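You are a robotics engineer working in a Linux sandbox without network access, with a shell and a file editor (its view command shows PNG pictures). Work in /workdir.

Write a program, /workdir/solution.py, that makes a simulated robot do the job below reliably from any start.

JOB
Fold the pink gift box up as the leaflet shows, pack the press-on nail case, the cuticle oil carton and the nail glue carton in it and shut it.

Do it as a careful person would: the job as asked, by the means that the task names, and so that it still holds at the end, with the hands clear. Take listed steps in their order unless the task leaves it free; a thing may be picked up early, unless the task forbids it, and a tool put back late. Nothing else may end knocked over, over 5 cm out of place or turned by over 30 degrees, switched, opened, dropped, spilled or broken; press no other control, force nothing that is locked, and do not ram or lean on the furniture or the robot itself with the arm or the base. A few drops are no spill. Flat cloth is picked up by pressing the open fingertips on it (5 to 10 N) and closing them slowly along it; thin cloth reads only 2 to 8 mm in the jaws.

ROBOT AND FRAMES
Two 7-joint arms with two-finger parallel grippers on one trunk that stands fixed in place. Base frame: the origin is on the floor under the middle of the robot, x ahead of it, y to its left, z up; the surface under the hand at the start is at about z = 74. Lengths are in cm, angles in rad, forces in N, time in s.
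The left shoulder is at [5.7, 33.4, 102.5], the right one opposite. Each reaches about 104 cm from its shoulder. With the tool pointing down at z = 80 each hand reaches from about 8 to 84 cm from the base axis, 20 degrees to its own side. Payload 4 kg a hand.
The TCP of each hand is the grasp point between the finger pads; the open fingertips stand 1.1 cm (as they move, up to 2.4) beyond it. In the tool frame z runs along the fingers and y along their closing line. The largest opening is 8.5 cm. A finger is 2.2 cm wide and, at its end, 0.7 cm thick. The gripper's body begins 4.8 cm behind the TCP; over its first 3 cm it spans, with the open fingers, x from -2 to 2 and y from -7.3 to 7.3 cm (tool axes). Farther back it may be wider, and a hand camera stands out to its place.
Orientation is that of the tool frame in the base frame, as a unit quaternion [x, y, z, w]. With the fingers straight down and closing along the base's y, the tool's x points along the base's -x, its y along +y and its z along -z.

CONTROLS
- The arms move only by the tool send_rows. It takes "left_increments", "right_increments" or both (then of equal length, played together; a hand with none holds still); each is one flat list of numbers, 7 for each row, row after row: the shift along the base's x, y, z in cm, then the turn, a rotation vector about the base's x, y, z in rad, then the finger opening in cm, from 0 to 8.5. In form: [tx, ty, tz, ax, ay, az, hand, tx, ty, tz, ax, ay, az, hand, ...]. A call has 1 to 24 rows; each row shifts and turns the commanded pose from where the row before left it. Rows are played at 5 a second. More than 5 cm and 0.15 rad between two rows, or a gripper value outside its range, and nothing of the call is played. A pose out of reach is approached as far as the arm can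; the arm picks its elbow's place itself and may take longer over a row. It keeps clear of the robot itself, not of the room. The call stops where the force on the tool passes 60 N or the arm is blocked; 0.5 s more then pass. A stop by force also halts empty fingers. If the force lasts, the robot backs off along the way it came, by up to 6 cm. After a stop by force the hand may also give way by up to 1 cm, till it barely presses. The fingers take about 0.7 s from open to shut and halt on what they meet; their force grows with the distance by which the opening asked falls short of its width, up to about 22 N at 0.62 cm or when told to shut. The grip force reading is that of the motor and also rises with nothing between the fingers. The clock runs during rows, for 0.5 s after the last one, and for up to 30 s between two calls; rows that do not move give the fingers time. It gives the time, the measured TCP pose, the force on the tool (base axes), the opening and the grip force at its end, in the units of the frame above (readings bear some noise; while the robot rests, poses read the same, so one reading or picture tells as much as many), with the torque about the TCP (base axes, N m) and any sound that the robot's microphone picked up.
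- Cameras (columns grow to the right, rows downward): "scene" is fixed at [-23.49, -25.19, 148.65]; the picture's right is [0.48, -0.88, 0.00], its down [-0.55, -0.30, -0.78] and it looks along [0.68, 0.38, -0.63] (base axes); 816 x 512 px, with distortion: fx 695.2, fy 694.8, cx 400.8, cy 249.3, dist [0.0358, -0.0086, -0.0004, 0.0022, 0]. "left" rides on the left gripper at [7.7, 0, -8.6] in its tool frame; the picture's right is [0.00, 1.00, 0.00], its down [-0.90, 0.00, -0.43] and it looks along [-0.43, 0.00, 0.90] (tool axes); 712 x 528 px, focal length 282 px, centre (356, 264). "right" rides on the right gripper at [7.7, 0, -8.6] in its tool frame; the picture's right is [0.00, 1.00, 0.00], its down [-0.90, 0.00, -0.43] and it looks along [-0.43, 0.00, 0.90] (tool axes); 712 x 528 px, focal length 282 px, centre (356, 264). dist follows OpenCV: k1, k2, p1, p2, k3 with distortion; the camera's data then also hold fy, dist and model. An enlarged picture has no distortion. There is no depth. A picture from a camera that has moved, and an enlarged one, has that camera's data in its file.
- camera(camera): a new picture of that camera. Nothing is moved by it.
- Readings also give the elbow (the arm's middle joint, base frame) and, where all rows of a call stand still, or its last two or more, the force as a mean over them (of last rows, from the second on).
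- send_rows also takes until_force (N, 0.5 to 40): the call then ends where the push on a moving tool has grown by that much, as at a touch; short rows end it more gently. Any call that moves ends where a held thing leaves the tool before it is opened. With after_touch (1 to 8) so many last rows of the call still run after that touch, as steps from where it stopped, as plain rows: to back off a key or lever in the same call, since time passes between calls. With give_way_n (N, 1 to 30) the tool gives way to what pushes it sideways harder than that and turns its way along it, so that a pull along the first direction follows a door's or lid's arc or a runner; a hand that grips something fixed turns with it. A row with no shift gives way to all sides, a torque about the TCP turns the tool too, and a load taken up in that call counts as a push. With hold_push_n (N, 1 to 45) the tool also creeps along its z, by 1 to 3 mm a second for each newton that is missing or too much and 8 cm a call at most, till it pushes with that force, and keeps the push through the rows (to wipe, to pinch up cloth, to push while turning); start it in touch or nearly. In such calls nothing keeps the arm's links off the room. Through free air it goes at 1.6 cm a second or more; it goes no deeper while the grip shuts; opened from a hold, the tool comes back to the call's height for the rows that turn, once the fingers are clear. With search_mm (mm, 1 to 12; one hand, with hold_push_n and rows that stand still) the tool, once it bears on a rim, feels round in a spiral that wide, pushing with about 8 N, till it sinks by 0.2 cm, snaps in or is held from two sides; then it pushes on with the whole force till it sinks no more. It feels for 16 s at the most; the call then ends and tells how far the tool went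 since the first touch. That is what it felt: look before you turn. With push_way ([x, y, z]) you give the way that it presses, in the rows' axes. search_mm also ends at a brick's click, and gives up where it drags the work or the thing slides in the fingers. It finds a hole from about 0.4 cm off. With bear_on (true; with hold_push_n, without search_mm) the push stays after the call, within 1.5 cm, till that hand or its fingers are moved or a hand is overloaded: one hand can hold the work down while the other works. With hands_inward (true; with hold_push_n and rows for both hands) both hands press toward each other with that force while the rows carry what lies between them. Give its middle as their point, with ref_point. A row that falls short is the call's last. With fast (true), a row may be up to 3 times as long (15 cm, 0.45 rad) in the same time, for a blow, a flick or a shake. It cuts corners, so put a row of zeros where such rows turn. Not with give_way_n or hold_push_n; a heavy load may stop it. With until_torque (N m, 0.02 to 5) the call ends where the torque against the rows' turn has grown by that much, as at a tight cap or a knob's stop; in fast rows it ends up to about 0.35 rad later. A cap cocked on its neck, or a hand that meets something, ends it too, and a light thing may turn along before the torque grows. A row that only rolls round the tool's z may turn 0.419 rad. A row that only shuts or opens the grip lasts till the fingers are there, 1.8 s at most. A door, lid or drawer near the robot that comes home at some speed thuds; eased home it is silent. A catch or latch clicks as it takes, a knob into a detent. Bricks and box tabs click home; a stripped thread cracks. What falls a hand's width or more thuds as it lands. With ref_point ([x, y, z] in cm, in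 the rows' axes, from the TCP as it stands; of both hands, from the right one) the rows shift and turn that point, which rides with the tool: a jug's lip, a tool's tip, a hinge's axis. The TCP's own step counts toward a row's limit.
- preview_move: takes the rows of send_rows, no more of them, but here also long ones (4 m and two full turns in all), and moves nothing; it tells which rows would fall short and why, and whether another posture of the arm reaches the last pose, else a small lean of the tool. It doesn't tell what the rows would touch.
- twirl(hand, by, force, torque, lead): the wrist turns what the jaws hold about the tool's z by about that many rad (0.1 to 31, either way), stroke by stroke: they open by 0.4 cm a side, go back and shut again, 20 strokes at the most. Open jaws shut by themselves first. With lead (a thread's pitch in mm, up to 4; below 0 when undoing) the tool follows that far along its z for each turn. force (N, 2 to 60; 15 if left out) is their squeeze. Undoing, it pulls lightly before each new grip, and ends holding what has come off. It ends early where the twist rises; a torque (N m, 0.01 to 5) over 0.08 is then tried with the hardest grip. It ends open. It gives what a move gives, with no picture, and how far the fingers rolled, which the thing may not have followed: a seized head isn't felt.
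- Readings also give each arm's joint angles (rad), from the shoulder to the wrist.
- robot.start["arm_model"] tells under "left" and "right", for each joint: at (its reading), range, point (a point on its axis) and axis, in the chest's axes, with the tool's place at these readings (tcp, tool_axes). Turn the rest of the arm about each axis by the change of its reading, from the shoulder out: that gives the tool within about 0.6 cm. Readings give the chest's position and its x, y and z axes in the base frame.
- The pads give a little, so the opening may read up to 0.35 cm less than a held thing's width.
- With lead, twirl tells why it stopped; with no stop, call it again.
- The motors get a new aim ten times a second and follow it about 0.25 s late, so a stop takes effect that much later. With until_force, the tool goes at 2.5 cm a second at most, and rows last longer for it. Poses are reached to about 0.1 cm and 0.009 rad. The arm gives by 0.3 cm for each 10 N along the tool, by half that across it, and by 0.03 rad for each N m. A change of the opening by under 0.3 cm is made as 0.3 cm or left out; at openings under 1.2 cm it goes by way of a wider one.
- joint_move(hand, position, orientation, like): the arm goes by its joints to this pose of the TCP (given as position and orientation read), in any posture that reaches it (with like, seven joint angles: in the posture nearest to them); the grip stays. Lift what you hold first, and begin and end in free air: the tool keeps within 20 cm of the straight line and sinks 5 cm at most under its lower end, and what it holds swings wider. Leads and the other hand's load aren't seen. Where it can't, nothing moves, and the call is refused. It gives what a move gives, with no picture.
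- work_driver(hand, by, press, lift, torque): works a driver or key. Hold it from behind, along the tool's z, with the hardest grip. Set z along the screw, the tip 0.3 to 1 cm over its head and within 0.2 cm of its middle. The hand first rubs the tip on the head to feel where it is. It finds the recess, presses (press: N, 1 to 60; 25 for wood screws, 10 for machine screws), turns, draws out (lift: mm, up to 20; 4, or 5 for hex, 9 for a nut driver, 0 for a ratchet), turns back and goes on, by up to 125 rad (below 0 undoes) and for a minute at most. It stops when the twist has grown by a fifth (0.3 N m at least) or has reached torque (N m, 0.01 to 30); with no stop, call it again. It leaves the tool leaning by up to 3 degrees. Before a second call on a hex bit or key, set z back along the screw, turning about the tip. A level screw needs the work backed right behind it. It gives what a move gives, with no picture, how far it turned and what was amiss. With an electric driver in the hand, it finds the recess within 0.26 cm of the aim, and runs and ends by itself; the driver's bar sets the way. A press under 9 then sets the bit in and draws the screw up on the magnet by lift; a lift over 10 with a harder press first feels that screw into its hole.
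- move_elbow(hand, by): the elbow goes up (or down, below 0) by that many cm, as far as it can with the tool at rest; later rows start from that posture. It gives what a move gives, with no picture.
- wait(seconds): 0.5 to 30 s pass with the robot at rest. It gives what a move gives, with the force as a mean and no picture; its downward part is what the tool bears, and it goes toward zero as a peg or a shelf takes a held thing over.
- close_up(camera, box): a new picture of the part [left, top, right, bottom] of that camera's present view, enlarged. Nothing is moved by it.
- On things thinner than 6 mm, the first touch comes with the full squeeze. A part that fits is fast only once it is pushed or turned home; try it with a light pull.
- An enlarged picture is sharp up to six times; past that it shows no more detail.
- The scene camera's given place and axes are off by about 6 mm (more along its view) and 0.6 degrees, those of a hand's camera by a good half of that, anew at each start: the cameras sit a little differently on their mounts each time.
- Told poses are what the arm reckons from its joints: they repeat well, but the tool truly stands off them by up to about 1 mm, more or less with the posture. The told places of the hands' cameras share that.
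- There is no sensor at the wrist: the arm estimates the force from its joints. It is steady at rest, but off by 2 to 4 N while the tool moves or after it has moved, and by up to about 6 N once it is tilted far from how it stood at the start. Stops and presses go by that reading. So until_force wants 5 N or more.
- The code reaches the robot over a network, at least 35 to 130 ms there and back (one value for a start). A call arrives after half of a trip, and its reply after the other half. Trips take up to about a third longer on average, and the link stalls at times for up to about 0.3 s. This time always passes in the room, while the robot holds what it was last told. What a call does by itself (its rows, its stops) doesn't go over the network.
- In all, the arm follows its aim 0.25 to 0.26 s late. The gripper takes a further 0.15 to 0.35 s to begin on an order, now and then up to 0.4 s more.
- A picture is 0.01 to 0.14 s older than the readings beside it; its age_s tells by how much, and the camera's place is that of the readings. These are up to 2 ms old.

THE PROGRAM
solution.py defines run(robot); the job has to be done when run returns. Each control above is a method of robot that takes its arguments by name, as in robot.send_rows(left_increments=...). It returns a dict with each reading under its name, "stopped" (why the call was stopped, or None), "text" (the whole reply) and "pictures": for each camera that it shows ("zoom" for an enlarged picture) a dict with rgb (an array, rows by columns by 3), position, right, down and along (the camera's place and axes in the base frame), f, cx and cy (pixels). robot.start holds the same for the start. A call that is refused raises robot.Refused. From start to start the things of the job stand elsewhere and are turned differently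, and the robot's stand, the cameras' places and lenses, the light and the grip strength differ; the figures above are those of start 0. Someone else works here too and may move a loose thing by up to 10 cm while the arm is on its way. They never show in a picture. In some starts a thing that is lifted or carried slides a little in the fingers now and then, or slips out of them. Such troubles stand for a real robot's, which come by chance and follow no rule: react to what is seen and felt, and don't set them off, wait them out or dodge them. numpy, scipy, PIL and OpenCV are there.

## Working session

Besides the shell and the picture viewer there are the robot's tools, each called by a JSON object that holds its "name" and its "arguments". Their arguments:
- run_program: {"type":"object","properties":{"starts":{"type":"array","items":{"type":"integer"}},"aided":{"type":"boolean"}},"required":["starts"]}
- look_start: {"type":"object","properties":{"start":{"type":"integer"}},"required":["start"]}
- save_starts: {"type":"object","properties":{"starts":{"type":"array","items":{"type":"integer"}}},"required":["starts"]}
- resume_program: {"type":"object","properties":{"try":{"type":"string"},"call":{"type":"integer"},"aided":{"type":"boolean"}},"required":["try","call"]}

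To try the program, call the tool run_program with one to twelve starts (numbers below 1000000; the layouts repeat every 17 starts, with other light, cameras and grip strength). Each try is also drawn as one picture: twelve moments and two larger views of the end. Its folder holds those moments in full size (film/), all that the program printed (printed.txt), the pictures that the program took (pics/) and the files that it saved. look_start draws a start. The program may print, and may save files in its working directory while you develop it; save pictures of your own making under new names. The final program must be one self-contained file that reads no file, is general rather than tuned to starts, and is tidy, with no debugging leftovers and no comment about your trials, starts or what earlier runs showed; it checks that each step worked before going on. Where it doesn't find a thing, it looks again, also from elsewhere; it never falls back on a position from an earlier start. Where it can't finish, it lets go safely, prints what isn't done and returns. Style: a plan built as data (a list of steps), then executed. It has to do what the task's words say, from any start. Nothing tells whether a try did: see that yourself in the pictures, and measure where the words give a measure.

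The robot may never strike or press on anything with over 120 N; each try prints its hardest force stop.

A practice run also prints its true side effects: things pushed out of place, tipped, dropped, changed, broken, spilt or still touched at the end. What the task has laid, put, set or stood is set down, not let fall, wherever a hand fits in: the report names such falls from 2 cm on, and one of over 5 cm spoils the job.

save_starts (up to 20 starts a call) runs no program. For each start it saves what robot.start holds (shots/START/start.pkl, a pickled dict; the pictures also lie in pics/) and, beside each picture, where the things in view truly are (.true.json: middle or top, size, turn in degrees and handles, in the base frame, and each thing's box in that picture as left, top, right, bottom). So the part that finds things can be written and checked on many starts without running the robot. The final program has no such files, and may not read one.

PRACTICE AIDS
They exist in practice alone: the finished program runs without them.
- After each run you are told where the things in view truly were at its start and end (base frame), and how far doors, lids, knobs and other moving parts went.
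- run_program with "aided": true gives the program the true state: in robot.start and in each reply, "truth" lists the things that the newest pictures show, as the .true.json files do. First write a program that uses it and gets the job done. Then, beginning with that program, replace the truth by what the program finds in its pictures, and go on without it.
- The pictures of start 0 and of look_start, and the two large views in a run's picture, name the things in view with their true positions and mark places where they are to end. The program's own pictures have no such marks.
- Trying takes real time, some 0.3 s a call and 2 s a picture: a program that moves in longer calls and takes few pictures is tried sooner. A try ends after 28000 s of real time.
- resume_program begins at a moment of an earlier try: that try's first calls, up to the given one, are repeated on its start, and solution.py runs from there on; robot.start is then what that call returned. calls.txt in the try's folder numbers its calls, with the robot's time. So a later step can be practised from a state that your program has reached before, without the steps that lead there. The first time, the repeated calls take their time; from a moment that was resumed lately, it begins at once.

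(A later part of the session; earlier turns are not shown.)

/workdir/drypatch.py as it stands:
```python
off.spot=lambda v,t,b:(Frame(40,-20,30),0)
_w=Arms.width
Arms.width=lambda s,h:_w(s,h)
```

```bash
cd /workdir; cat src/e_room.py src/i_pack.py src/j_shut.py; cat mk.sh debug.py rp.sh lg.sh; ls runs | tail -20
```

```text
# ---------------------------------------------------------------- finding room on the table

Stance = namedtuple("Stance", "hand x y camera lean toward", defaults=(0, 0))


def disc(radius):
    return cv2.getStructuringElement(cv2.MORPH_ELLIPSE, (2 * radius + 1,) * 2)


def without_specks(mask, area):
    _, labels, stats, _ = cv2.connectedComponentsWithStats(np.uint8(mask))
    return (mask > 0) & (stats[labels, cv2.CC_STAT_AREA] > area)


def carried(places, points):
    """The base frame's x and y of these points of the box frame, for each place (x, y, yaw) of the box."""
    x, y, yaw = np.atleast_2d(places).T[..., None]
    across, along = np.atleast_2d(points).T[:2]
    return x + across * cos(yaw) - along * sin(yaw), y + across * sin(yaw) + along * cos(yaw)


def excess(amount):
    return (np.maximum(amount, 0) ** 2).sum(axis=1)


def footprint(box):
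    """Points of the box frame on the edges of the box as it stands."""
    faces = [box.frame.from_base(face) for face in box.faces(box.frame.to_base((0, 0, 100)))]
    points = np.vstack([np.linspace(face, np.roll(face, 1, axis=0), 12).reshape(-1, 3) for face in faces])
    return points[np.unique(np.rint(points[:, :2] / 1.5), axis=0, return_index=True)[1]]


class Room:
    """A map of the table: how far each place is from other things, from tall ones and from the near edge."""

    CORNER, CELL, SIZE = np.array([0.0, -60.0]), 0.5, (200, 280)

    def __init__(self, views, box):
        grid = np.moveaxis(np.indices(self.SIZE), 0, 2) * self.CELL + self.CORNER
        cells = BASE.to_base(np.dstack([grid, np.zeros(self.SIZE)]))
        seen, edges, drawings = (np.zeros(self.SIZE, bool) for _ in range(3))
        for view in views:
            others = cv2.erode(np.uint8(view.seen), disc(3)) > cv2.dilate(view.silhouette(box), disc(5))
            slope = np.hypot(*np.gradient(cv2.GaussianBlur(np.log(view.rgb[..., 1] + 0.1), (0, 0), 1)))
            pixels = view.project(cells)
            seen |= sample(view.seen, pixels) > 0.5
            edges |= sample(others & (slope > 0.02), pixels) > 0.5
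            drawings |= sample(others & view.pink, pixels) > 0.5
        ahead = grid[:, 0, 0]
        lines = cv2.dilate(np.uint8(edges), disc(1))[:, 60:200].mean(axis=1) > 0.7
        self.near_edge = ahead[lines & (ahead < box.frame.x - 5)].max(initial=15)
        tall = without_specks(cv2.dilate(np.uint8(drawings), disc(4)), 1200)
        tall = np.maximum.accumulate(tall, axis=0)
        taken = tall | without_specks(edges, 12) | ~seen & (ahead > box.frame.x)[:, None]
        self.from_tall = self.distances(tall)
        self.from_any = self.distances(taken & (ahead > self.near_edge + 0.5)[:, None])

    def distances(self, taken):
        inside, outside = (cv2.distanceTransform(np.uint8(mask), cv2.DIST_L2, 5) for mask in (taken, ~taken))
        return self.CELL * (outside - inside)

    def at(self, distances, x, y):
        row, column = (np.clip(np.rint((along - corner) / self.CELL), 0, size - 1).astype(int)
                       for along, corner, size in zip((x, y), self.CORNER, self.SIZE))
        return distances[row, column]

    def awkwardness(self, places, stances):
        """For each place of the box, how badly the hands lack room or reach for these stances."""
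        places = np.atleast_2d(places)
        cost = np.zeros(len(places))
        for hand, x, y, camera, lean, toward in stances:
            axes = facing(camera, lean, toward)
            tip, body, neck, joint = ((x, y, 0) + axes @ part for part in ((0, 0, 0), (2.2, 0, -13), (0, 0, -26), (0, 0, -33)))
            spot = carried(places, tip)
            cost += 4 * excess(1.8 - self.at(self.from_any, *spot)) + 4 * excess(self.near_edge + 1.5 - spot[0])
            cost += excess(9.5 - self.at(self.from_tall, *carried(places, body)))
            cost += excess(6 - self.at(self.from_tall, *carried(places, neck)))
            way, distance = bearing(hand, *carried(places, joint))
            cost += excess(distance - 68) + excess(28 - distance)
            cost += excess((np.abs(wrap(places[:, 2:] + camera - way)) - 135) / 6)
        return cost

    def best_place(self, box, stances):
        """The place for the box that suits these stances; its own place if that does well enough."""
        places = np.mgrid[30:55, -5:31, -115:-59:5].reshape(3, -1).T
        places = np.vstack([box.frame, places])
        x, y = carried(places, footprint(box))
        cost = self.awkwardness(places, stances) + excess(0.5 - self.at(self.from_any, x, y))
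        cost += excess((places[:, 2:] + 85) / 15) + excess(-(places[:, 2:] + 85) / 15) + excess((38 - places[:, :1]) / 4)
        cost[1:] += 1.5 + 0.05 * np.linalg.norm(places[1:, :2] - box.frame[:2], axis=1)
        return Frame(*places[np.argmin(cost)].astype(float))

    def route(self, box, goal):
        """Places along which the box slides to the goal: straight, or turning at a place where there is room."""
        start, goal = np.array(box.frame), np.array(goal)
        goal[2] = start[2] + wrap(goal[2] - start[2])
        routes = [np.linspace(start, goal, 30)]
        for x, y in np.mgrid[26:56:1.5, -8:32:1.5].reshape(2, -1).T:
            corners = start, (x, y, start[2]), (x, y, goal[2]), goal
            routes.append(np.vstack([np.linspace(a, b, count) for a, b, count in zip(corners, corners[1:], (8, 14, 8))]))
        routes = np.array(routes)
        x, y = carried(routes.reshape(-1, 3), footprint(box))
        cost = (excess(0.5 - self.at(self.from_any, x, y)) + excess(self.near_edge - 8 - x)).reshape(-1, 30).mean(axis=1)
        cost += 0.02 * np.linalg.norm(np.diff(routes[..., :2], axis=1), axis=2).sum(axis=1)
        cost[1:] += 0.1
        return [Frame(*place) for place in routes[np.argmin(cost)]]


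# ---------------------------------------------------------------- packing

Thing = namedtuple("Thing", "name length width height slot hue levels")
BOARD = 0.8
SLOT_Y = 0.45
MISFIT = 1.6
THINGS = [
    Thing("press-on nail case", 8.8, 4.8, 1.7, -3.9, "darkness", np.arange(0.4, 0.76, 0.04)),
    Thing("cuticle oil carton", 8.4, 2.2, 2.0, 1.0, "yellowness", (0.15, 0.22)),
    Thing("nail glue carton", 7.0, 2.8, 1.7, 4.9, "greenness", (0.15, 0.22)),
]


def spot(view, thing, bottom):
    """The frame of a thing that lies at this height, with y along its length, and how far its size is off."""
    best = None, math.inf
    for level in thing.levels:
        mask = cv2.morphologyEx(np.uint8(view.seen & (getattr(view, thing.hue) > level)), cv2.MORPH_CLOSE, disc(2))
        for contour in cv2.findContours(mask, cv2.RETR_LIST, cv2.CHAIN_APPROX_SIMPLE)[0]:
            hull = cv2.convexHull(contour)[:, 0]
            if cv2.contourArea(hull) < 150:
                continue
            area, shared = cv2.intersectConvexConvex(
                *(np.float32(view.on_plane(hull, bottom + height)[:, :2]) for height in (0, thing.height)))
            if area > 0:
                (x, y), (across, along), yaw = cv2.minAreaRect(shared)
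                misfit = abs(max(across, along) - thing.length) + abs(min(across, along) - thing.width)
                misfit += 2 * (1 - area / (across * along))
                if misfit < best[1] and 15 < x < 75 and abs(y) < 48:
                    best = Frame(x, y, yaw + 90 * (across > along)), misfit
    return best


def find(job, thing):
    """Looks over the table from one place after another till the thing is seen."""
    for x, y in (42, -16), (42, -28), (42, -5), (52, -14), (32, -14):
        job.arms.station(RIGHT, BASE.pose((x, y, 24), facing(90, 8, -90)))
        frame, misfit = spot(job.view(RIGHT), thing, BOARD)
        if misfit < MISFIT:
            return frame
    raise Trouble(f"the {thing.name} is not to be seen")


def pick(job, thing):
    """Takes a thing across its width. Returns how far below the TCP its bottom then is."""
    arms, frame = job.arms, find(job, thing)

    def at(height, opening, back=0.0):
        ahead = frame.child(0, 0, wrap(frame.yaw + 75, 180) - 75 - frame.yaw)
        return ahead.pose((0, -back, height), facing(90), thing.width)._replace(opening=opening)

    wide = thing.width + 1.5
    for _ in range(3):
        arms.swing(RIGHT, at(13, wide, 1.5))
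        before, (frame, misfit) = frame, spot(job.view(RIGHT), thing, BOARD)
        if misfit > MISFIT:
            raise Trouble(f"the {thing.name} has moved")
        if math.dist(before[:2], frame[:2]) < 1.5:
            break
    arms.move(RIGHT, [at(7, wide), at(4, wide)])
    arms.feel(RIGHT, at(-1, wide), step=0.35)
    support = BASE.tip(arms.measured(RIGHT))[2]
    if support > BOARD + 0.5:
        raise Trouble(f"the fingers do not get round the {thing.name}")
    arms.move(RIGHT, [at(support + 0.55, wide)])
    arms.shift(RIGHT, opening=thing.width - 0.45, still=4)
    if arms.width(RIGHT) < thing.width - 0.38:
        raise Trouble(f"the {thing.name} is not between the fingers")
    return overhang(thing.width) + 0.55


def pack(job, thing):
    """Carries a thing low over the table and the side wall and sets it down in the box."""
    arms, depth = job.arms, pick(job, thing)

    def at(x, bottom):
        return Pose(job.box.frame.to_base((x, SLOT_Y, bottom + depth)), spin(job.box.frame.yaw) @ facing(90), arms.aim[RIGHT].opening)

    height = 3.7 if job.box.frame.from_base(arms.aim[RIGHT].point)[0] > 14 else 5.5
    lifted = Pose(np.r_[arms.aim[RIGHT].point[:2], TABLE + height + depth], *arms.aim[RIGHT][1:])
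    arms.move(RIGHT, [lifted, at(14, height)], step=2.5)
    job.view(RIGHT)
    job.confirm(LEFT)
    arms.move(RIGHT, [at(12.5, 5.5), at(thing.slot, 5.5), at(thing.slot, 3.5)], step=2.5)
    arms.feel(RIGHT, at(thing.slot, -0.5), step=0.35)
    arms.shift(RIGHT, (0, 0, 0.1), opening=thing.width + 0.45, still=3)


def is_packed(job, thing):
    frame, misfit = min((spot(view, thing, CARD) for view in job.views), key=lambda found: found[1])
    if misfit > MISFIT:
        return False
    corners = job.box.frame.from_base(frame.to_base(
        [(x * thing.width / 2, y * thing.length / 2, 0) for x in (-1, 1) for y in (-1, 1)]))
    return np.all(np.abs(corners[:, :2] - (thing.slot, SLOT_Y)) < (thing.width / 2 + 1, 5.3))


# ---------------------------------------------------------------- shutting

def on_lid(wall, lid, along, off=CARD / 2):
    """The y and z of a point on the lid's outer face, with the back wall and the lid at these angles."""
    def way(angle):
        return heading(angle)[:2]

    return np.array([6.15, 0.15]) + 4.29 * way(wall) + along * way(wall + lid) + off * way(wall + lid - 90)


def on_flap(lid, flap):
    """The y and z of a point on the flap's outer face, with the back wall upright."""
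    return on_lid(90, lid, 11.28, 0) + 2.4 * heading(90 + lid + flap)[:2] + CARD / 2 * heading(lid + flap)[:2]


def shut_lid(job):
    """One hand swings the lid over from behind while the other steers the flap in and presses the lid home."""
    arms = job.arms
    job.hold(job.box.frame, Stance(RIGHT, 1, -6.4, 90, 25, -90), height=4.3, force=25)
    frame = job.box.frame

    def behind(y, z, lean=0):
        return frame.pose((-1, y, z), about((0, 1, 0), -10) @ pitched(facing(90), -lean), edge=-1)

    def before(y, z, lean=12, aside=10, x=1):
        return frame.pose((x, y, z), about((0, 1, 0), aside) @ pitched(facing(90), lean), edge=1)

    start = on_lid(job.box.angles["back wall"] - 5, 0, 11.28)
    job.come(LEFT, behind(*start + (1, 8)))
    arms.move(LEFT, [behind(*start + (1, -1))])
    arms.move(LEFT, [behind(*on_lid(wall, lid, 11.28) + (0.05, -1)) for wall, lid in ((60, 10), (75, 12), (88, 14))]
              + [behind(*on_lid(90, lid, along), lean) for lid, along, lean in ((22, 7, 10), (30, 3.5, 20), (40, 1.8, 27))],
              step=1)
    arms.move(LEFT, [behind(*on_lid(90, lid, 1.7, 0), 27) for lid in (50, 58)], step=0.5)
    arms.bear(LEFT, 18)
    arms.move(RIGHT, [before(-5.8, 4.9, 25, 0), before(-9, 5.3, 25, 0), before(*on_flap(63, 50) + (-1, -0.45))])
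    arms.move(RIGHT, [before(*on_flap(*stage) - (0, 1.25)) for stage in ((63, 65), (63, 85), (63, 104), (69, 104))],
              step=0.3)
    arms.move(LEFT, [behind(*on_lid(90, 85, 1.7, -1.35), 6)])
    arms.move(RIGHT, [before(-7, 4), before(-7.5, 7.3, x=3), before(-3.0, 7.3, 0, 12, 5)])
    arms.move(RIGHT, [before(-3.0, 4, 0, 12, 5)], step=0.6)
    arms.bear(RIGHT, 20)
    arms.move(LEFT, [behind(5, 5.1, 5), behind(7, 10, 10)], step=1.5)
    job.retire(LEFT)
    arms.move(RIGHT, [before(-3.0, 7, 0, 12, 5)], step=0.5)


def is_shut(job):
    """Looks at the box from the side to see whether the lid lies level with the walls."""
    job.arms.move(RIGHT, [job.box.frame.pose((19, 0, 11), facing(180, 38, 0))])
    views = [job.view(RIGHT)]
    job.retire(RIGHT)
    gaps = np.arange(0, 30, 2)
    costs = [mismatch(job.box.folded({"back wall": 88, "lid": 92 - gap}), views) for gap in gaps]
    return gaps[np.argmin(costs)] < 6


# sh mk.sh [STOP-prefix] [run call] [extra]
cd /workdir
{ cat src/*.py; echo; [ -n "$4" ] && cat $4; if [ -n "$2" ]; then echo "FROM=('$2',$3)"; else echo "FROM=None"; fi; echo "STOP='$1'"; cat debug.py; } > solution.py
python -c "import solution"


# ======== development only
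import pickle, sys, time, traceback
sys.path.insert(0, '/workdir')
from clear import gap as _gap
np.set_printoptions(precision=2, suppress=True, linewidth=170)
_SH={'left side':'Ls','right side':'Rs','left front ear':'Lfe','right front ear':'Rfe','left back ear':'Lbe','right back ear':'Rbe','front wall':'fw','wall top':'wt','inner wall':'iw','back wall':'bw','lid':'lid','flap':'flap','left wing':'Lw','right wing':'Rw'}
_TN={'flap':'lid flap','left wing':'left lid wing','right wing':'right lid wing'}
class Spy:
    def __init__(s, r):
        s.r=r; s.start=r.start; s.Refused=r.Refused; s.n=0; s.T={}; s.log=[]; s.views=[]; s.gap=(9,0); s.prev={}; s.fmax=(0,0); s.last=r.start; s.states={}; s.step=''; s.heard=''; s.first=None
        s.note(r.start)
    def note(s,r):
        s.T.update({t['name']:t for t in r.get('truth',[])})
    def __getattr__(s,name):
        f=getattr(s.r,name)
        def call(**k):
            try: r=f(**k)
            except s.Refused as e:
                s.log.append(f'{s.n} REFUSED {name} {e}'); print('  refused',name,str(e)[:150]); raise
            s.n+=1; s.note(r)
            if 'left_position' in r:
                s.last=r; P={h:(np.array(r[h+'_position']),Rotation.from_quat(r[h+'_orientation']).as_matrix(),max(0,r[h+'_grip_width'])) for h in ('left','right')}
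                g=_gap(P['left'],P['right']) if np.linalg.norm(P['left'][0]-P['right'][0])<25 else 9
                s.gap=min(s.gap,(round(g,1),s.n))
                F=JOB.box.frame if JOB else BASE; txt=''
                for h in P:
                    if h+'_increments' in k or k.get('hand')==h or name=='wait':
                        fo=spin(-F.yaw)@r[h+'_wrist_force']; s.fmax=max(s.fmax,(round(np.linalg.norm(fo)),s.n))
                        txt+=f" {h[0]}{F.tip(Pose(*P[h]))} F{np.round(fo,0)} w{r[h+'_grip_width']}/{r[h+'_grip_force']} q{np.round(r[h+'_joint angles'],1).tolist()}"
                extra=[l for l in r['text'].split('\n') if 'heard' in l or 'short' in l or 'reach' in l]
                st=sys._getframe(1); names=[]
                while st: names.append(st.f_code.co_name); st=st.f_back
                s.log.append(f"{s.n} {'<'.join(n for n in names[:5] if n not in ('play','move','carry_out','<lambda>'))} {txt} gap{g:.1f} {r['stopped'] or ''} {extra or ''}")
                if extra and 'heard' in extra[0]: s.heard=getattr(s,'heard','')+f' {s.n}:'+extra[0][7:]
            return r
        return call
JOB=None
_view=Job.view
def view(job,hand):
    v=_view(job,hand); s=job.arms.robot
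    s.views.append(dict(n=s.n,step=s.step,hand=hand,reading={k:x for k,x in job.arms.reading.items() if k not in('pictures','truth')},aim={h:tuple(a) for h,a in job.arms.aim.items()},truth=dict(s.T),box=(tuple(job.box.frame),dict(job.box.angles),job.box.base),err=job.cameras[hand].error.copy(),by=sys._getframe(1).f_code.co_name))
    return v
Job.view=view
def report(job,tag):
    s=job.arms.robot; out=''
    for k,v in _SH.items():
        t=s.T.get('pink gift box '+_TN.get(k,k)); e=job.box.angles.get(k,0)
        now=(round(t['now']) if t else None,round(e))
        p=s.prev.get(k,(0 if t else None,0))
        if abs(now[1]-p[1])>1 or t and abs(now[0]-(p[0] or 0))>1: s.prev[k]=now; out+=f' {v}={now[0]}/{now[1]}' if t else f' {v}~{now[1]}'
    b=s.T.get('pink gift box'); F=job.box.frame
    if b:
        c=np.array(b['centre']) if job.box.base=='floor' else None
        out+=f" err{F.from_base(c)[:2] if c is not None else ''}{wrap(b['yaw']-F.yaw):.0f}"
    if tag.startswith('pack'):
        for th in THINGS:
            if th.name in tag and th.name in s.T: t=s.T[th.name]; out+=f" item{F.from_base(t['centre'])}{wrap(t['yaw']-F.yaw+90*(th.width<4),180):.0f}"
    s.log.append(f"#{s.n} {tag[:22]}:{out} @{F.x:.0f},{F.y:.0f},{F.yaw:.0f} g{s.gap} F{s.fmax}{getattr(s,'heard','')}".replace('np.float64',''))
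    if s.gap[0]<0.6 or s.fmax[0]>45 or tag.startswith(('shut','lock')) or RESUME: print(s.log[-1])
    s.gap=(9,0); s.fmax=(0,0); s.heard=''
    s.states[s.n]=dict(box=(tuple(job.box.frame),dict(job.box.angles),job.box.base),err={h:c.error for h,c in job.cameras.items()},room=job.room and job.room.__dict__,aim={h:tuple(a) for h,a in job.arms.aim.items()},extra={k:v for k,v in job.__dict__.items() if k in ('things',)},next=tag,clicks=job.arms.clicks,first=s.__dict__.get('first'))
_carry=carry_out
def carry_out(job,step):
    global JOB
    JOB=job; s=job.arms.robot; s.step=step.name
    if RESUME and SKIP[0]:
        if step.name==RESUME['next']: SKIP[0]=False
        return
    if STOP and step.name.startswith(STOP): raise SystemExit
    s.log.append('== '+step.name)
    try: _carry(job,step)
    finally: report(job,step.name)
_survey=Job.survey
def survey(job):
    global JOB
    JOB=job
    if RESUME and SKIP[0]:
        R=RESUME; job.box=Box(Frame(*R['box'][0]),R['box'][1],R['box'][2]); job.room=Room.__new__(Room); job.room.__dict__=R['room']
        for h in NAMES: job.cameras[h].error=R['err'][h]; job.arms.aim[h]=Pose(*R['aim'][h])
        job.arms.clicks=R.get('clicks',2); job.arms.robot.n=FROM[1]; job.arms.robot.first=R['first']
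        return
    _survey(job); report(job,'survey')
Job.survey=survey
RESUME=FROM and pickle.load(open(f'/workdir/runs/{FROM[0]}/dbg.pkl','rb'))['states'][FROM[1]]; SKIP=[True]
_run=run
def run(robot):
    s=Spy(robot); t=time.time()
    try: _run(s)
    except SystemExit: pass
    except Exception: print(''.join(traceback.format_exc().splitlines(True)[-5:]))
    finally:
        open('log.txt','w').write('\n'.join(s.log)); pickle.dump(dict(views=s.views,states=s.states),open('dbg.pkl','wb'))
        print(f"calls {s.n} t {s.last['t']:.0f} real {time.time()-t:.0f}")
def probe(tag='',names=('front wall','wall top','inner wall','left side','right side','left front ear','right front ear'),zoom=None):
    s=JOB.arms.robot; r=s.r.camera(camera='scene'); s.note(r); r2=s.r.camera(camera='left'); s.note(r2); A=JOB.arms; F=JOB.box.frame
    print(tag,' '.join(f"{_SH[k]}{s.T['pink gift box '+_TN.get(k,k)]['now']:.0f}" for k in names if 'pink gift box '+_TN.get(k,k) in s.T),f"R{F.tip(A.measured(RIGHT,A.width(RIGHT)))} w{A.width(RIGHT)} F{np.round(spin(-F.yaw)@A.force(RIGHT))}")
# sh rp.sh RUN : step reports
for d in /workdir/runs/$1*; do echo "-- ${d##*/}"; grep '^#' $d/log.txt | grep -E "${2:-.}" | cut -c1-${3:-150}; done
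# sh lg.sh RUN 'step prefix' : compact log of one step
awk -v p="== $2" 'index($0,"==")==1{on=(index($0,p)==1)} on' /workdir/runs/$1*/log.txt | sed 's/ q\[[^]]*\]//g; s/  */ /g; s/<carry_out//; s/; the commanded.*//' | cut -c1-150
047_start1
047_start7
048_start14
049_start14
050_start14
051_start14
052_start0
052_start1
052_start2
052_start7
053_start2
054_start2
055_start0
056_start3
056_start4
056_start5
056_start6
056_start8
056_start9
057_start6
```

```bash
cd /workdir; sh lg.sh 056_start6 'locking' | head -60; echo; sh lg.sh 056_start3 'locking' | head -40; cat dry.py | head -60
```

```text
== locking the front wall
154 swing<come<hold l[-14.5 5.87 22.03] F[ 0. -1. -0.] w0.0/30.1 gap9.0 
155 come<hold<lock_front_wall l[-1.52 2.38 7.29] F[-0. -1. -1.] w0.0/29.3 gap12.6 
156 hold<lock_front_wall l[-1.48 2.45 5.22] F[-0. -0. -1.] w0.0/29.7 gap13.3 
157 feel<hold<lock_front_wall l[-1.53 2.53 0.82] F[ 1. -0. 1.] w0.0/26.7 gap9.0 stopped in row 13 (left hand): the force on the tool changed by as muc
158 shift<bear<hold l[-1.48 2.54 0.73] F[-3. -5. 31.] w0.0/26.0 gap9.0 
160 swing<come<lock_front_wall r[12.26 3.24 22.62] F[-3. 1. 1.] w6.0/0.2 gap9.0 
161 come<lock_front_wall r[ 4.21 -16.89 8.33] F[1. 1. 1.] w6.0/0.0 gap11.5 
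162 lock_front_wall r[ 4.24 -16.96 4.78] F[0. 0. 2.] w6.0/0.0 gap11.3 
163 lock_front_wall r[ 4.02 -4.91 4.51] F[-1. -0. 8.] w5.93/1.6 gap5.3 
164 insist<lock_front_wall r[ 4.09 -4.53 3.91] F[ 1. 1. 10.] w5.28/5.1 gap5.2 
165 insist<lock_front_wall r[ 4.07 -4.79 3.53] F[-2. -6. 10.] w4.44/5.4 gap5.2 
166 insist<lock_front_wall r[ 4.02 -5.11 3.09] F[-2. -7. 12.] w3.77/5.2 gap5.4 
167 insist<lock_front_wall r[ 3.98 -5.19 2.84] F[-3. -6. 13.] w3.55/11.0 gap5.0 
168 insist<lock_front_wall r[ 3.97 -5.27 2.64] F[-1. -5. 17.] w3.48/14.5 gap5.1 
169 insist<lock_front_wall r[ 3.98 -5.33 2.62] F[-3. -2. 16.] w3.48/14.2 gap5.2 
170 shift<rise<lock_front_wall l[-1.59 2.44 7.09] F[-1. 1. -0.] w0.0/30.3 gap3.1 
171 lock_front_wall l[-4.36 -4.74 0.91] F[1. 1. 1.] w6.05/0.3 gap3.1 
172 insist<lock_front_wall l[-4.44 -4.54 1.03] F[-1. 3. 0.] w4.49/17.3 gap3.1 
173 insist<lock_front_wall l[-4.45 -4.76 1.02] F[ 1. 7. -1.] w4.39/31.7 gap3.0 
174 insist<lock_front_wall l[-4.55 -5.27 1.05] F[ 2. 9. -3.] w4.39/31.2 r[ 4.06 -6.19 2.24] F[-1. -8. 13.] w3.53/12.9 gap3.0 
175 insist<lock_front_wall r[ 4.02 -6.01 2.23] F[ 1. -14. 15.] w3.53/13.0 gap3.0 
176 insist<lock_front_wall l[-4.56 -4.72 1.02] F[ 2. 8. -2.] w4.39/31.5 gap3.0 
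177 insist<lock_front_wall l[-4.57 -5.34 1.13] F[ 1. 8. -5.] w4.39/31.8 r[ 4.05 -6.25 2.21] F[-3. -7. 8.] w3.53/12.3 gap2.9 
178 insist<lock_front_wall r[ 3.95 -5.97 2.22] F[ -1. -14. 14.] w3.53/13.4 gap2.9 
179 insist<lock_front_wall l[-4.56 -4.7 1.01] F[-0. 7. -2.] w4.39/31.7 gap3.0 
180 insist<lock_front_wall l[-4.56 -5.4 1.26] F[ 0. 8. -5.] w4.39/31.2 r[ 4.03 -6.3 2.26] F[-1. -7. 6.] w3.53/12.8 gap2.9 
181 insist<lock_front_wall r[ 3.98 -5.93 2.2 ] F[ 0. -13. 13.] w3.53/12.9 gap2.8 
182 insist<lock_front_wall r[ 4.11 -6.13 2.01] F[-1. -6. 9.] w3.67/3.5 gap2.8 
183 lock_front_wall r[ 4.25 -6.02 6.86] F[ 0. -4. -0.] w3.36/1.6 gap5.3 
184 lock_front_wall r[ 4.32 -6.18 5.99] F[ 6. -9. 5.] w0.6/7.1 gap5.0 
185 feel<lock_front_wall r[ 4. -5.65 5.83] F[-1. -0. 2.] w0.0/0.0 gap4.4 stopped in row 1 (right hand): the held thing left the tool
186 shift<rise<retire r[ 4.05 -5.72 9.91] F[-2. 1. -0.] w0.0/0.0 gap6.1 
187 retire<withdraw r[12.18 5.73 21.99] F[-1. 1. 1.] w0.0/0.1 gap9.0 
188 station<retire<withdraw r[12.43 5.98 22.01] F[-2. 0. 2.] w0.0/0.1 gap9.0 
189 feel<let_go<withdraw l[-4.38 -5.91 0.73] F[-0. 1. 3.] w4.32/28.0 gap9.0 stopped in row 4 (left hand): the force on the tool changed by as much as 
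190 shift<let_go<withdraw l[-4.44 -5.91 0.9 ] F[-0. 0. 1.] w5.35/0.6 gap9.0 
191 shift<rise<retire l[-4.53 -5.83 10.08] F[-0. -1. -2.] w5.35/0.0 gap16.6 
192 retire<withdraw l[-14.64 8.75 22.01] F[-0. -1. 1.] w0.0/30.0 gap9.0 
193 station<retire<withdraw l[-14.48 8.65 21.98] F[ 0. -1. 1.] w0.0/29.9 gap9.0 
196 swing<come<hold l[-14.17 7.91 22.08] F[ 1. -0. -1.] w0.0/29.8 gap9.0 
197 swing<come<hold l[-14.14 8.02 22.1 ] F[ 1. -0. 1.] w0.0/29.9 gap9.0 
198 come<hold<lock_front_wall l[-1.53 2.49 7.24] F[ 1. -0. 0.] w0.0/29.5 gap13.1 
199 hold<lock_front_wall l[-1.58 2.47 5.26] F[-1. -2. 2.] w0.0/29.6 gap13.7 
200 feel<hold<lock_front_wall l[-1.5 2.6 0.82] F[-1. -1. 1.] w0.0/26.7 gap9.0 stopped in row 14 (left hand): the force on the tool changed by as much 
201 shift<bear<hold l[-1.48 2.6 0.73] F[-5. -5. 31.] w0.0/27.1 gap9.0 
203 swing<come<lock_front_wall r[12.43 5.68 22.59] F[-1. -0. 1.] w6.0/0.1 gap9.0 
204 come<lock_front_wall r[ 4.32 -16.86 8.3 ] F[1. 0. 0.] w6.0/0.1 gap11.5 
205 lock_front_wall r[ 4.3 -16.86 4.81] F[ 0. -1. 1.] w6.0/0.0 gap11.3 
206 lock_front_wall r[ 4.32 -4.96 4.1 ] F[ 0. -3. 0.] w5.59/0.8 gap5.5 
207 insist<lock_front_wall r[ 4.36 -4.73 3.37] F[ 2. -3. 2.] w4.85/1.5 gap5.5 
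208 insist<lock_front_wall r[ 4.36 -4.79 2.98] F[-0. -2. 0.] w4.44/21.8 gap5.5 
209 insist<lock_front_wall r[ 4.39 -4.85 2.74] F[-1. -3. 2.] w4.44/35.6 gap5.6 
210 insist<lock_front_wall r[ 4.38 -4.9 2.54] F[-0. -0. 4.] w4.44/35.1 gap4.9 
211 insist<lock_front_wall r[ 4.38 -5.15 2.48] F[ 1. -2. 8.] w4.44/35.0 gap5.1 
212 insist<lock_front_wall r[ 4.38 -5.58 2.32] F[-0. -3. 10.] w4.44/34.8 gap5.4 
213 shift<rise<lock_front_wall l[-1.57 2.45 7.05] F[-0. -1. 0.] w0.0/29.2 gap3.1 
214 lock_front_wall l[-4.34 -4.89 0.92] F[ 0. -1. -0.] w6.07/0.1 gap3.1 
215 insist<lock_front_wall l[-4.31 -5. 0.96] F[ 1. -4. 1.] w4.25/10.6 gap3.1 
216 insist<lock_front_wall l[-4.4 -5.05 1.29] F[ 0. -1. 3.] w4.15/23.7 gap3.1 

== locking the front wall
175 swing<come<hold l[-14.33 5.82 22.07] F[-1. -3. -1.] w0.0/23.0 gap9.0 
176 come<hold<lock_front_wall l[-1.44 2.48 7.22] F[ 0. -3. 0.] w0.0/23.5 gap12.7 
177 hold<lock_front_wall l[-1.44 2.49 5.24] F[-1. -2. 1.] w0.0/23.5 gap13.4 
178 feel<hold<lock_front_wall l[-1.46 2.55 0.78] F[-1. -2. 0.] w0.0/18.6 gap9.0 stopped in row 14 (left hand): the force on the tool changed by as muc
179 shift<bear<hold l[-1.45 2.55 0.72] F[-3. -7. 31.] w0.0/18.5 gap9.0 
181 swing<come<lock_front_wall r[12.37 3.53 22.66] F[ 1. -1. 1.] w6.03/0.1 gap9.0 
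182 come<lock_front_wall r[ 4.27 -16.97 8.23] F[ 1. -2. -0.] w6.03/0.1 gap11.6 
183 lock_front_wall r[ 4.22 -16.88 4.84] F[ 1. -1. 0.] w6.03/0.0 gap11.3 
184 lock_front_wall r[ 4.28 -4.85 4.39] F[ 1. -3. 5.] w5.73/1.4 gap5.5 
185 insist<lock_front_wall r[ 4.26 -4.4 3.69] F[ 0. -2. 4.] w5.0/1.7 gap5.3 
186 insist<lock_front_wall r[ 4.31 -4.33 3.18] F[-0. -2. 4.] w3.84/0.9 gap5.4 
187 insist<lock_front_wall r[ 4.37 -4.61 2.69] F[ 1. -1. 3.] w3.23/1.4 gap5.7 
188 insist<lock_front_wall r[ 4.34 -4.8 2.29] F[ 1. -2. 4.] w2.67/1.6 gap4.8 
189 insist<lock_front_wall r[ 4.31 -4.96 2.03] F[ 1. -0. 3.] w2.32/4.4 gap5.0 
190 insist<lock_front_wall r[ 4.3 -5.17 1.98] F[3. 0. 4.] w1.92/10.2 gap5.1 
191 shift<rise<lock_front_wall l[-1.45 2.53 7.09] F[-0. -1. 0.] w0.0/23.7 gap3.1 
192 lock_front_wall l[-4.35 -4.87 0.9 ] F[ 0. -2. 1.] w6.01/0.0 gap3.1 
193 insist<lock_front_wall l[-4.3 -4.67 0.91] F[ 1. -2. -0.] w3.79/0.0 gap3.1 
194 insist<lock_front_wall l[-4.29 -5.13 0.87] F[-0. -2. 0.] w2.39/0.1 gap3.1 
195 insist<lock_front_wall l[-4.3 -5.83 0.93] F[1. 0. 2.] w0.92/28.5 r[ 4.29 -5.8 1.73] F[ 0. -4. 2.] w0.92/17.0 gap3.1 
196 insist<lock_front_wall r[ 4.31 -5.71 1.67] F[ 2. -2. 0.] w3.04/0.1 gap3.1 
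197 lock_front_wall r[ 4.33 -5.72 6.99] F[ 1. -1. 0.] w3.0/0.0 gap5.7 
198 lock_front_wall r[ 4.08 -5.68 5.95] F[ 0. -1. -1.] w0.0/21.5 gap4.8 
199 feel<lock_front_wall r[ 4.04 -5.6 5.32] F[ 0. -1. -0.] w0.0/19.0 gap4.4 stopped in row 6 (right hand): the force on the tool changed by as much as
200 shift<lock_front_wall l[-4.34 -5.82 0.95] F[1. 0. 1.] w1.27/1.6 gap4.4 
201 shift<lock_front_wall r[ 4.03 -5.54 5.18] F[ 5. -4. 21.] w0.0/18.9 gap4.3 
202 shift<lock_front_wall l[-4.32 -5.9 0.91] F[-1. -1. 0.] w0.92/28.7 gap4.2 
203 wait<lock_front_wall<run l[-4.34 -5.87 0.91] F[-2. -1. 0.] w0.92/28.1 r[ 3.99 -5.51 5.15] F[ 5. -5. 21.] w0.0/19.3 gap4.2 
204 insist<lock_front_wall l[-4.27 -4.78 0.91] F[ 2. -2. 0.] w6.01/0.0 gap4.4 ['heard: click, click']
205 shift<rise<retire l[-4.34 -4.77 10.13] F[-0. -2. -1.] w6.01/0.0 gap2.9 
206 retire<withdraw l[-14.41 8.52 22.06] F[-0. -2. -1.] w0.0/22.3 gap9.0 
207 station<retire<withdraw l[-14.25 8.53 22. ] F[-0. -3. 0.] w0.0/21.9 gap9.0 
208 shift<rise<retire r[ 4.16 -5.69 9.95] F[ 1. -2. -1.] w0.0/22.1 gap9.0 
209 retire<withdraw r[12.48 6.01 22.15] F[ 1. -1. -1.] w0.0/21.4 gap9.0 
210 station<retire<withdraw r[12.63 6.13 22.01] F[ 1. -0. -0.] w0.0/21.4 gap9.0 
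#212 locking the front wall: Ls=89/89 Lfe=90/84 Rfe=90/86 fw=89/89 wt=80/94 iw=99/87 err[-0.08 0.04]-0 @46,18,-86 g((2.9), 205) F(32, 179) 204:click, 
"kinematic dry run: typos, gaps between the hands"
from off import *
from clear import gap,where
import traceback
S=pickle.load(open('shots/14/start.pkl','rb'))
class Dry:
    Refused=KeyError
    def __init__(s): s.start=S; s.r={k:v for k,v in S.items() if k!='pictures'}; s.r.update(stopped=None,text='heard: click'); s.g=(9,''); s.n=0
    def pose(s,h): return np.array(s.r[h+'_position']),Rotation.from_quat(s.r[h+'_orientation']).as_matrix(),max(0,s.r[h+'_grip_width']-0.3)
    def send_rows(s,**k):
        s.n+=1; s.r=dict(s.r,stopped=None); R={h:np.reshape(k[h+'_increments'],(-1,7)) for h in ('left','right') if h+'_increments' in k}
        for i in range(len(next(iter(R.values())))):
            for h,rows in R.items():
                row=rows[i]; assert np.linalg.norm(row[:3])<=5 and np.linalg.norm(row[3:6])<=0.15 and 0<=row[6]<=8.5,row
                p,A,_=s.pose(h); s.r[h+'_position']=p+row[:3]; s.r[h+'_orientation']=(Rotation.from_rotvec(row[3:6])*Rotation.from_matrix(A)).as_quat(); s.r[h+'_grip_width']=row[6]+0.3
                s.r[h+'_wrist_force']=-40*row[:3]/max(1e-6,np.linalg.norm(row[:3]))*('until_force' not in k)
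            if np.linalg.norm(s.pose('left')[0]-s.pose('right')[0])<24 and (i%2==0 or i==len(rows)-1):
                st=[f for f in traceback.extract_stack() if 'src/' in f.filename and 'b_arms' not in f.filename][-1]
                s.g=min(s.g,(round(float(gap(s.pose('left'),s.pose('right'))),1),st.line[:50],where(s.pose('left'),s.pose('right'))))
            if 'until_force' in k and row[2]<-0.01 and BASE.tip(Pose(*s.pose(h)))[2]<0.3: s.r['stopped']='touch'; break
        return s.r
    def joint_move(s,hand,position,orientation,like): s.r=dict(s.r,stopped=None); s.r[hand+'_position']=position; s.r[hand+'_orientation']=orientation; return s.r
    def wait(s,seconds): return s.r
D=load('049'); m=D['views'][-1]
def survey(job):
    job.box=getbox(m); job.room=Room([getview(v) for v in D['views'][:4]],job.box); job.place_hands({h:job.lookout(h) for h in NAMES})
Job.survey=survey; Job.view=lambda j,h:None; Job.look=lambda j,*a:None
import off; off.fit=lambda box,*a,**k:(box,1)
exec(open('drypatch.py').read())
r=Dry(); job=Job(r); job.survey()
for step in plan(job):
    try: step.action(job,*step.arguments)
    except Trouble as e: print('   trouble',e)
    job.withdraw(); job.box=job.box.folded({k:v.usual for k,v in step.creases.items()})._replace(base=step.base); print(step.name,r.g,r.n); r.g=(9,'')
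```

```bash
cd /workdir; sh rp.sh 056 'side|ears|wall' 170 | head -60; cat exp.py | head -50
```

```text
-- 056_start3
#37 raising the left side: Ls=88/88 Lfe=-35/-35 Lbe=-35/-35 err[-0.14  0.04]0 @43,17,-95 g((2.5), 28) F(33, 28)
#98 raising the right side: Ls=81/88 Rs=91/91 Lfe=-32/-35 Rfe=-31/-31 Rbe=-31/-31 err[-0.14  0.09]0 @45,18,-85 g((2.5), 89) F(32, 68)
#174 raising the front wall: Ls=86/89 Rs=89/92 fw=41/38 wt=8/38 iw=29/0 err[-0.16  0.13]-0 @46,19,-85 g((2.1), 164) F(33, 155)
#212 locking the front wall: Ls=89/89 Lfe=90/84 Rfe=90/86 fw=89/89 wt=80/94 iw=99/87 err[-0.08  0.04]-0 @46,18,-86 g((2.9), 205) F(32, 179) 204:click, click
#248 creasing the back wall: bw=44/45 err0 @44,17,-85 g((2.8), 238) F(31, 239)
-- 056_start4
#62 raising the left side: Ls=92/92 Lfe=-36/-36 Lbe=-36/-36 err[-0.17  0.01]0 @49,18,-74 g((2.5), 53) F(32, 53)
#113 raising the right side: Rs=85/85 Rfe=-7/-7 Rbe=-7/-7 err[-0.1   0.06]0 @49,19,-73 g((2.1), 76) F(30, 69)
#191 raising the front wall: Ls=88/93 fw=42/43 wt=6/32 iw=30/0 err[-0.15 -0.03]-0 @50,20,-73 g((2.0), 181) F(32, 172)
#231 locking the front wall: Rs=89/86 Lfe=90/87 Rfe=90/82 fw=89/88 wt=81/102 iw=98/87 err[-0.    0.04]0 @51,20,-76 g((2.9), 215) F(31, 197) 225:click, click
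#267 creasing the back wall: bw=44/45 err-0 @45,16,-85 g((2.7), 257) F(30, 258)
-- 056_start5
#37 raising the left side: Ls=89/90 Lfe=-36/-36 Lbe=-36/-36 err[-0.08  0.08]0 @39,19,-98 g((2.4), 28) F(33, 26)
#77 raising the right side: Ls=81/90 Rs=85/85 Lfe=-33/-36 Rfe=-18/-19 Rbe=-18/-18 err[0.03 0.05]0 @45,14,-84 g((3.0), 68) F(31, 68)
#155 raising the front wall: Ls=87/90 fw=42/39 wt=10/35 iw=24/0 err[-0.11  0.09]-0 @46,14,-84 g((2.2), 145) F(32, 136)
#237 locking the front wall: Ls=89/90 Rs=89/86 Lfe=90/85 Rfe=90/86 fw=89/89 wt=80/93 iw=99/87 err[0.1  0.14]0 @47,15,-82 g((2.9), 173) F(33, 204) 229:click, click
#273 creasing the back wall: bw=44/45 err-0 @44,13,-85 g((2.9), 263) F(31, 264)
-- 056_start6
#37 raising the left side: Ls=88/88 Lfe=-32/-32 Lbe=-32/-33 err[ 0.05 -0.11]-0 @41,16,-95 g((2.5), 28) F(32, 28)
#77 raising the right side: Ls=80/88 Rs=84/85 Lfe=-30/-32 Rfe=-16/-16 Rbe=-16/-16 err[-0.02 -0.13]-0 @44,10,-85 g((2.9), 68) F(31, 58)
#153 raising the front wall: Ls=86/89 fw=43/40 wt=8/35 iw=26/0 err[-0.04 -0.14]0 @45,10,-84 g((2.1), 143) F(32, 134)
#241 locking the front wall: Ls=66/89 Rs=87/85 Lfe=90/85 Rfe=90/84 fw=90/53 wt=-2/-25 iw=9/173 bw=-19/0 err[-3.8  26.88]-44 @73,72,100 g((2.8), 181) F(32, 201)
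-- 056_start8
#58 raising the right side: Rs=88/88 Rfe=-19/-19 Rbe=-19/-19 err[-0.24 -0.01]-0 @53,23,-105 g((2.7), 46) F(32, 42)
#98 raising the left side: Ls=88/88 Rs=76/88 Lfe=-33/-33 Lbe=-33/-33 err[-0.14  0.09]-0 @50,18,-85 g((2.5), 89) F(31, 89)
#176 raising the front wall: Ls=86/89 Rs=87/89 fw=42/39 wt=8/35 iw=26/0 err[-0.22  0.06]0 @51,18,-84 g((2.1), 167) F(31, 157)
#353 locking the front wall: Ls=71/89 Rs=82/89 Lfe=90/86 Rfe=90/85 fw=90/54 wt=-1/32 iw=7/176 bw=-14/0 lid=-10/0 err[ 8.01 19.76]-49 @68,76,117 g((2.7), 204) F(33, 225)
-- 056_start9
#37 raising the left side: Ls=88/88 Lfe=-32/-32 Lbe=-32/-32 err[-0.07  0.03]-1 @44,8,-102 g((2.4), 28) F(34, 18)
#77 raising the right side: Ls=80/88 Rs=85/85 Lfe=-29/-32 Rfe=-19/-20 Rbe=-19/-20 err[-0.06 -0.01]0 @44,8,-84 g((2.9), 68) F(31, 58)
#154 raising the front wall: Ls=86/89 fw=42/39 wt=7/37 iw=29/0 err[-0.05  0.01]-0 @45,8,-84 g((2.1), 144) F(33, 135)
#193 locking the front wall: Ls=89/89 Rs=89/86 Lfe=90/83 Rfe=90/84 fw=89/89 wt=80/92 iw=99/87 err[0.   0.03]-0 @45,8,-85 g((2.8), 186) F(32, 160) 185:click, click
#215 creasing the back wall: bw=44/44 err-0 @46,8,-85 g((2.9), 205) F(31, 200)

_insist=Arms.insist
def insist(self,poses,**o):
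    _insist(self,poses,**o); probe(str(self.robot.n))
    if self.robot.n>168: raise SystemExit
Arms.insist=insist
_move=Arms.move
def move(self,hand,path,**o):
    if len(path)==6 and hand==RIGHT:
        for p in path: _move(self,hand,[p],**o); probe('roll'); self.robot.n-=1
        self.robot.n+=1
    else: return _move(self,hand,path,**o)
Arms.move=move
```

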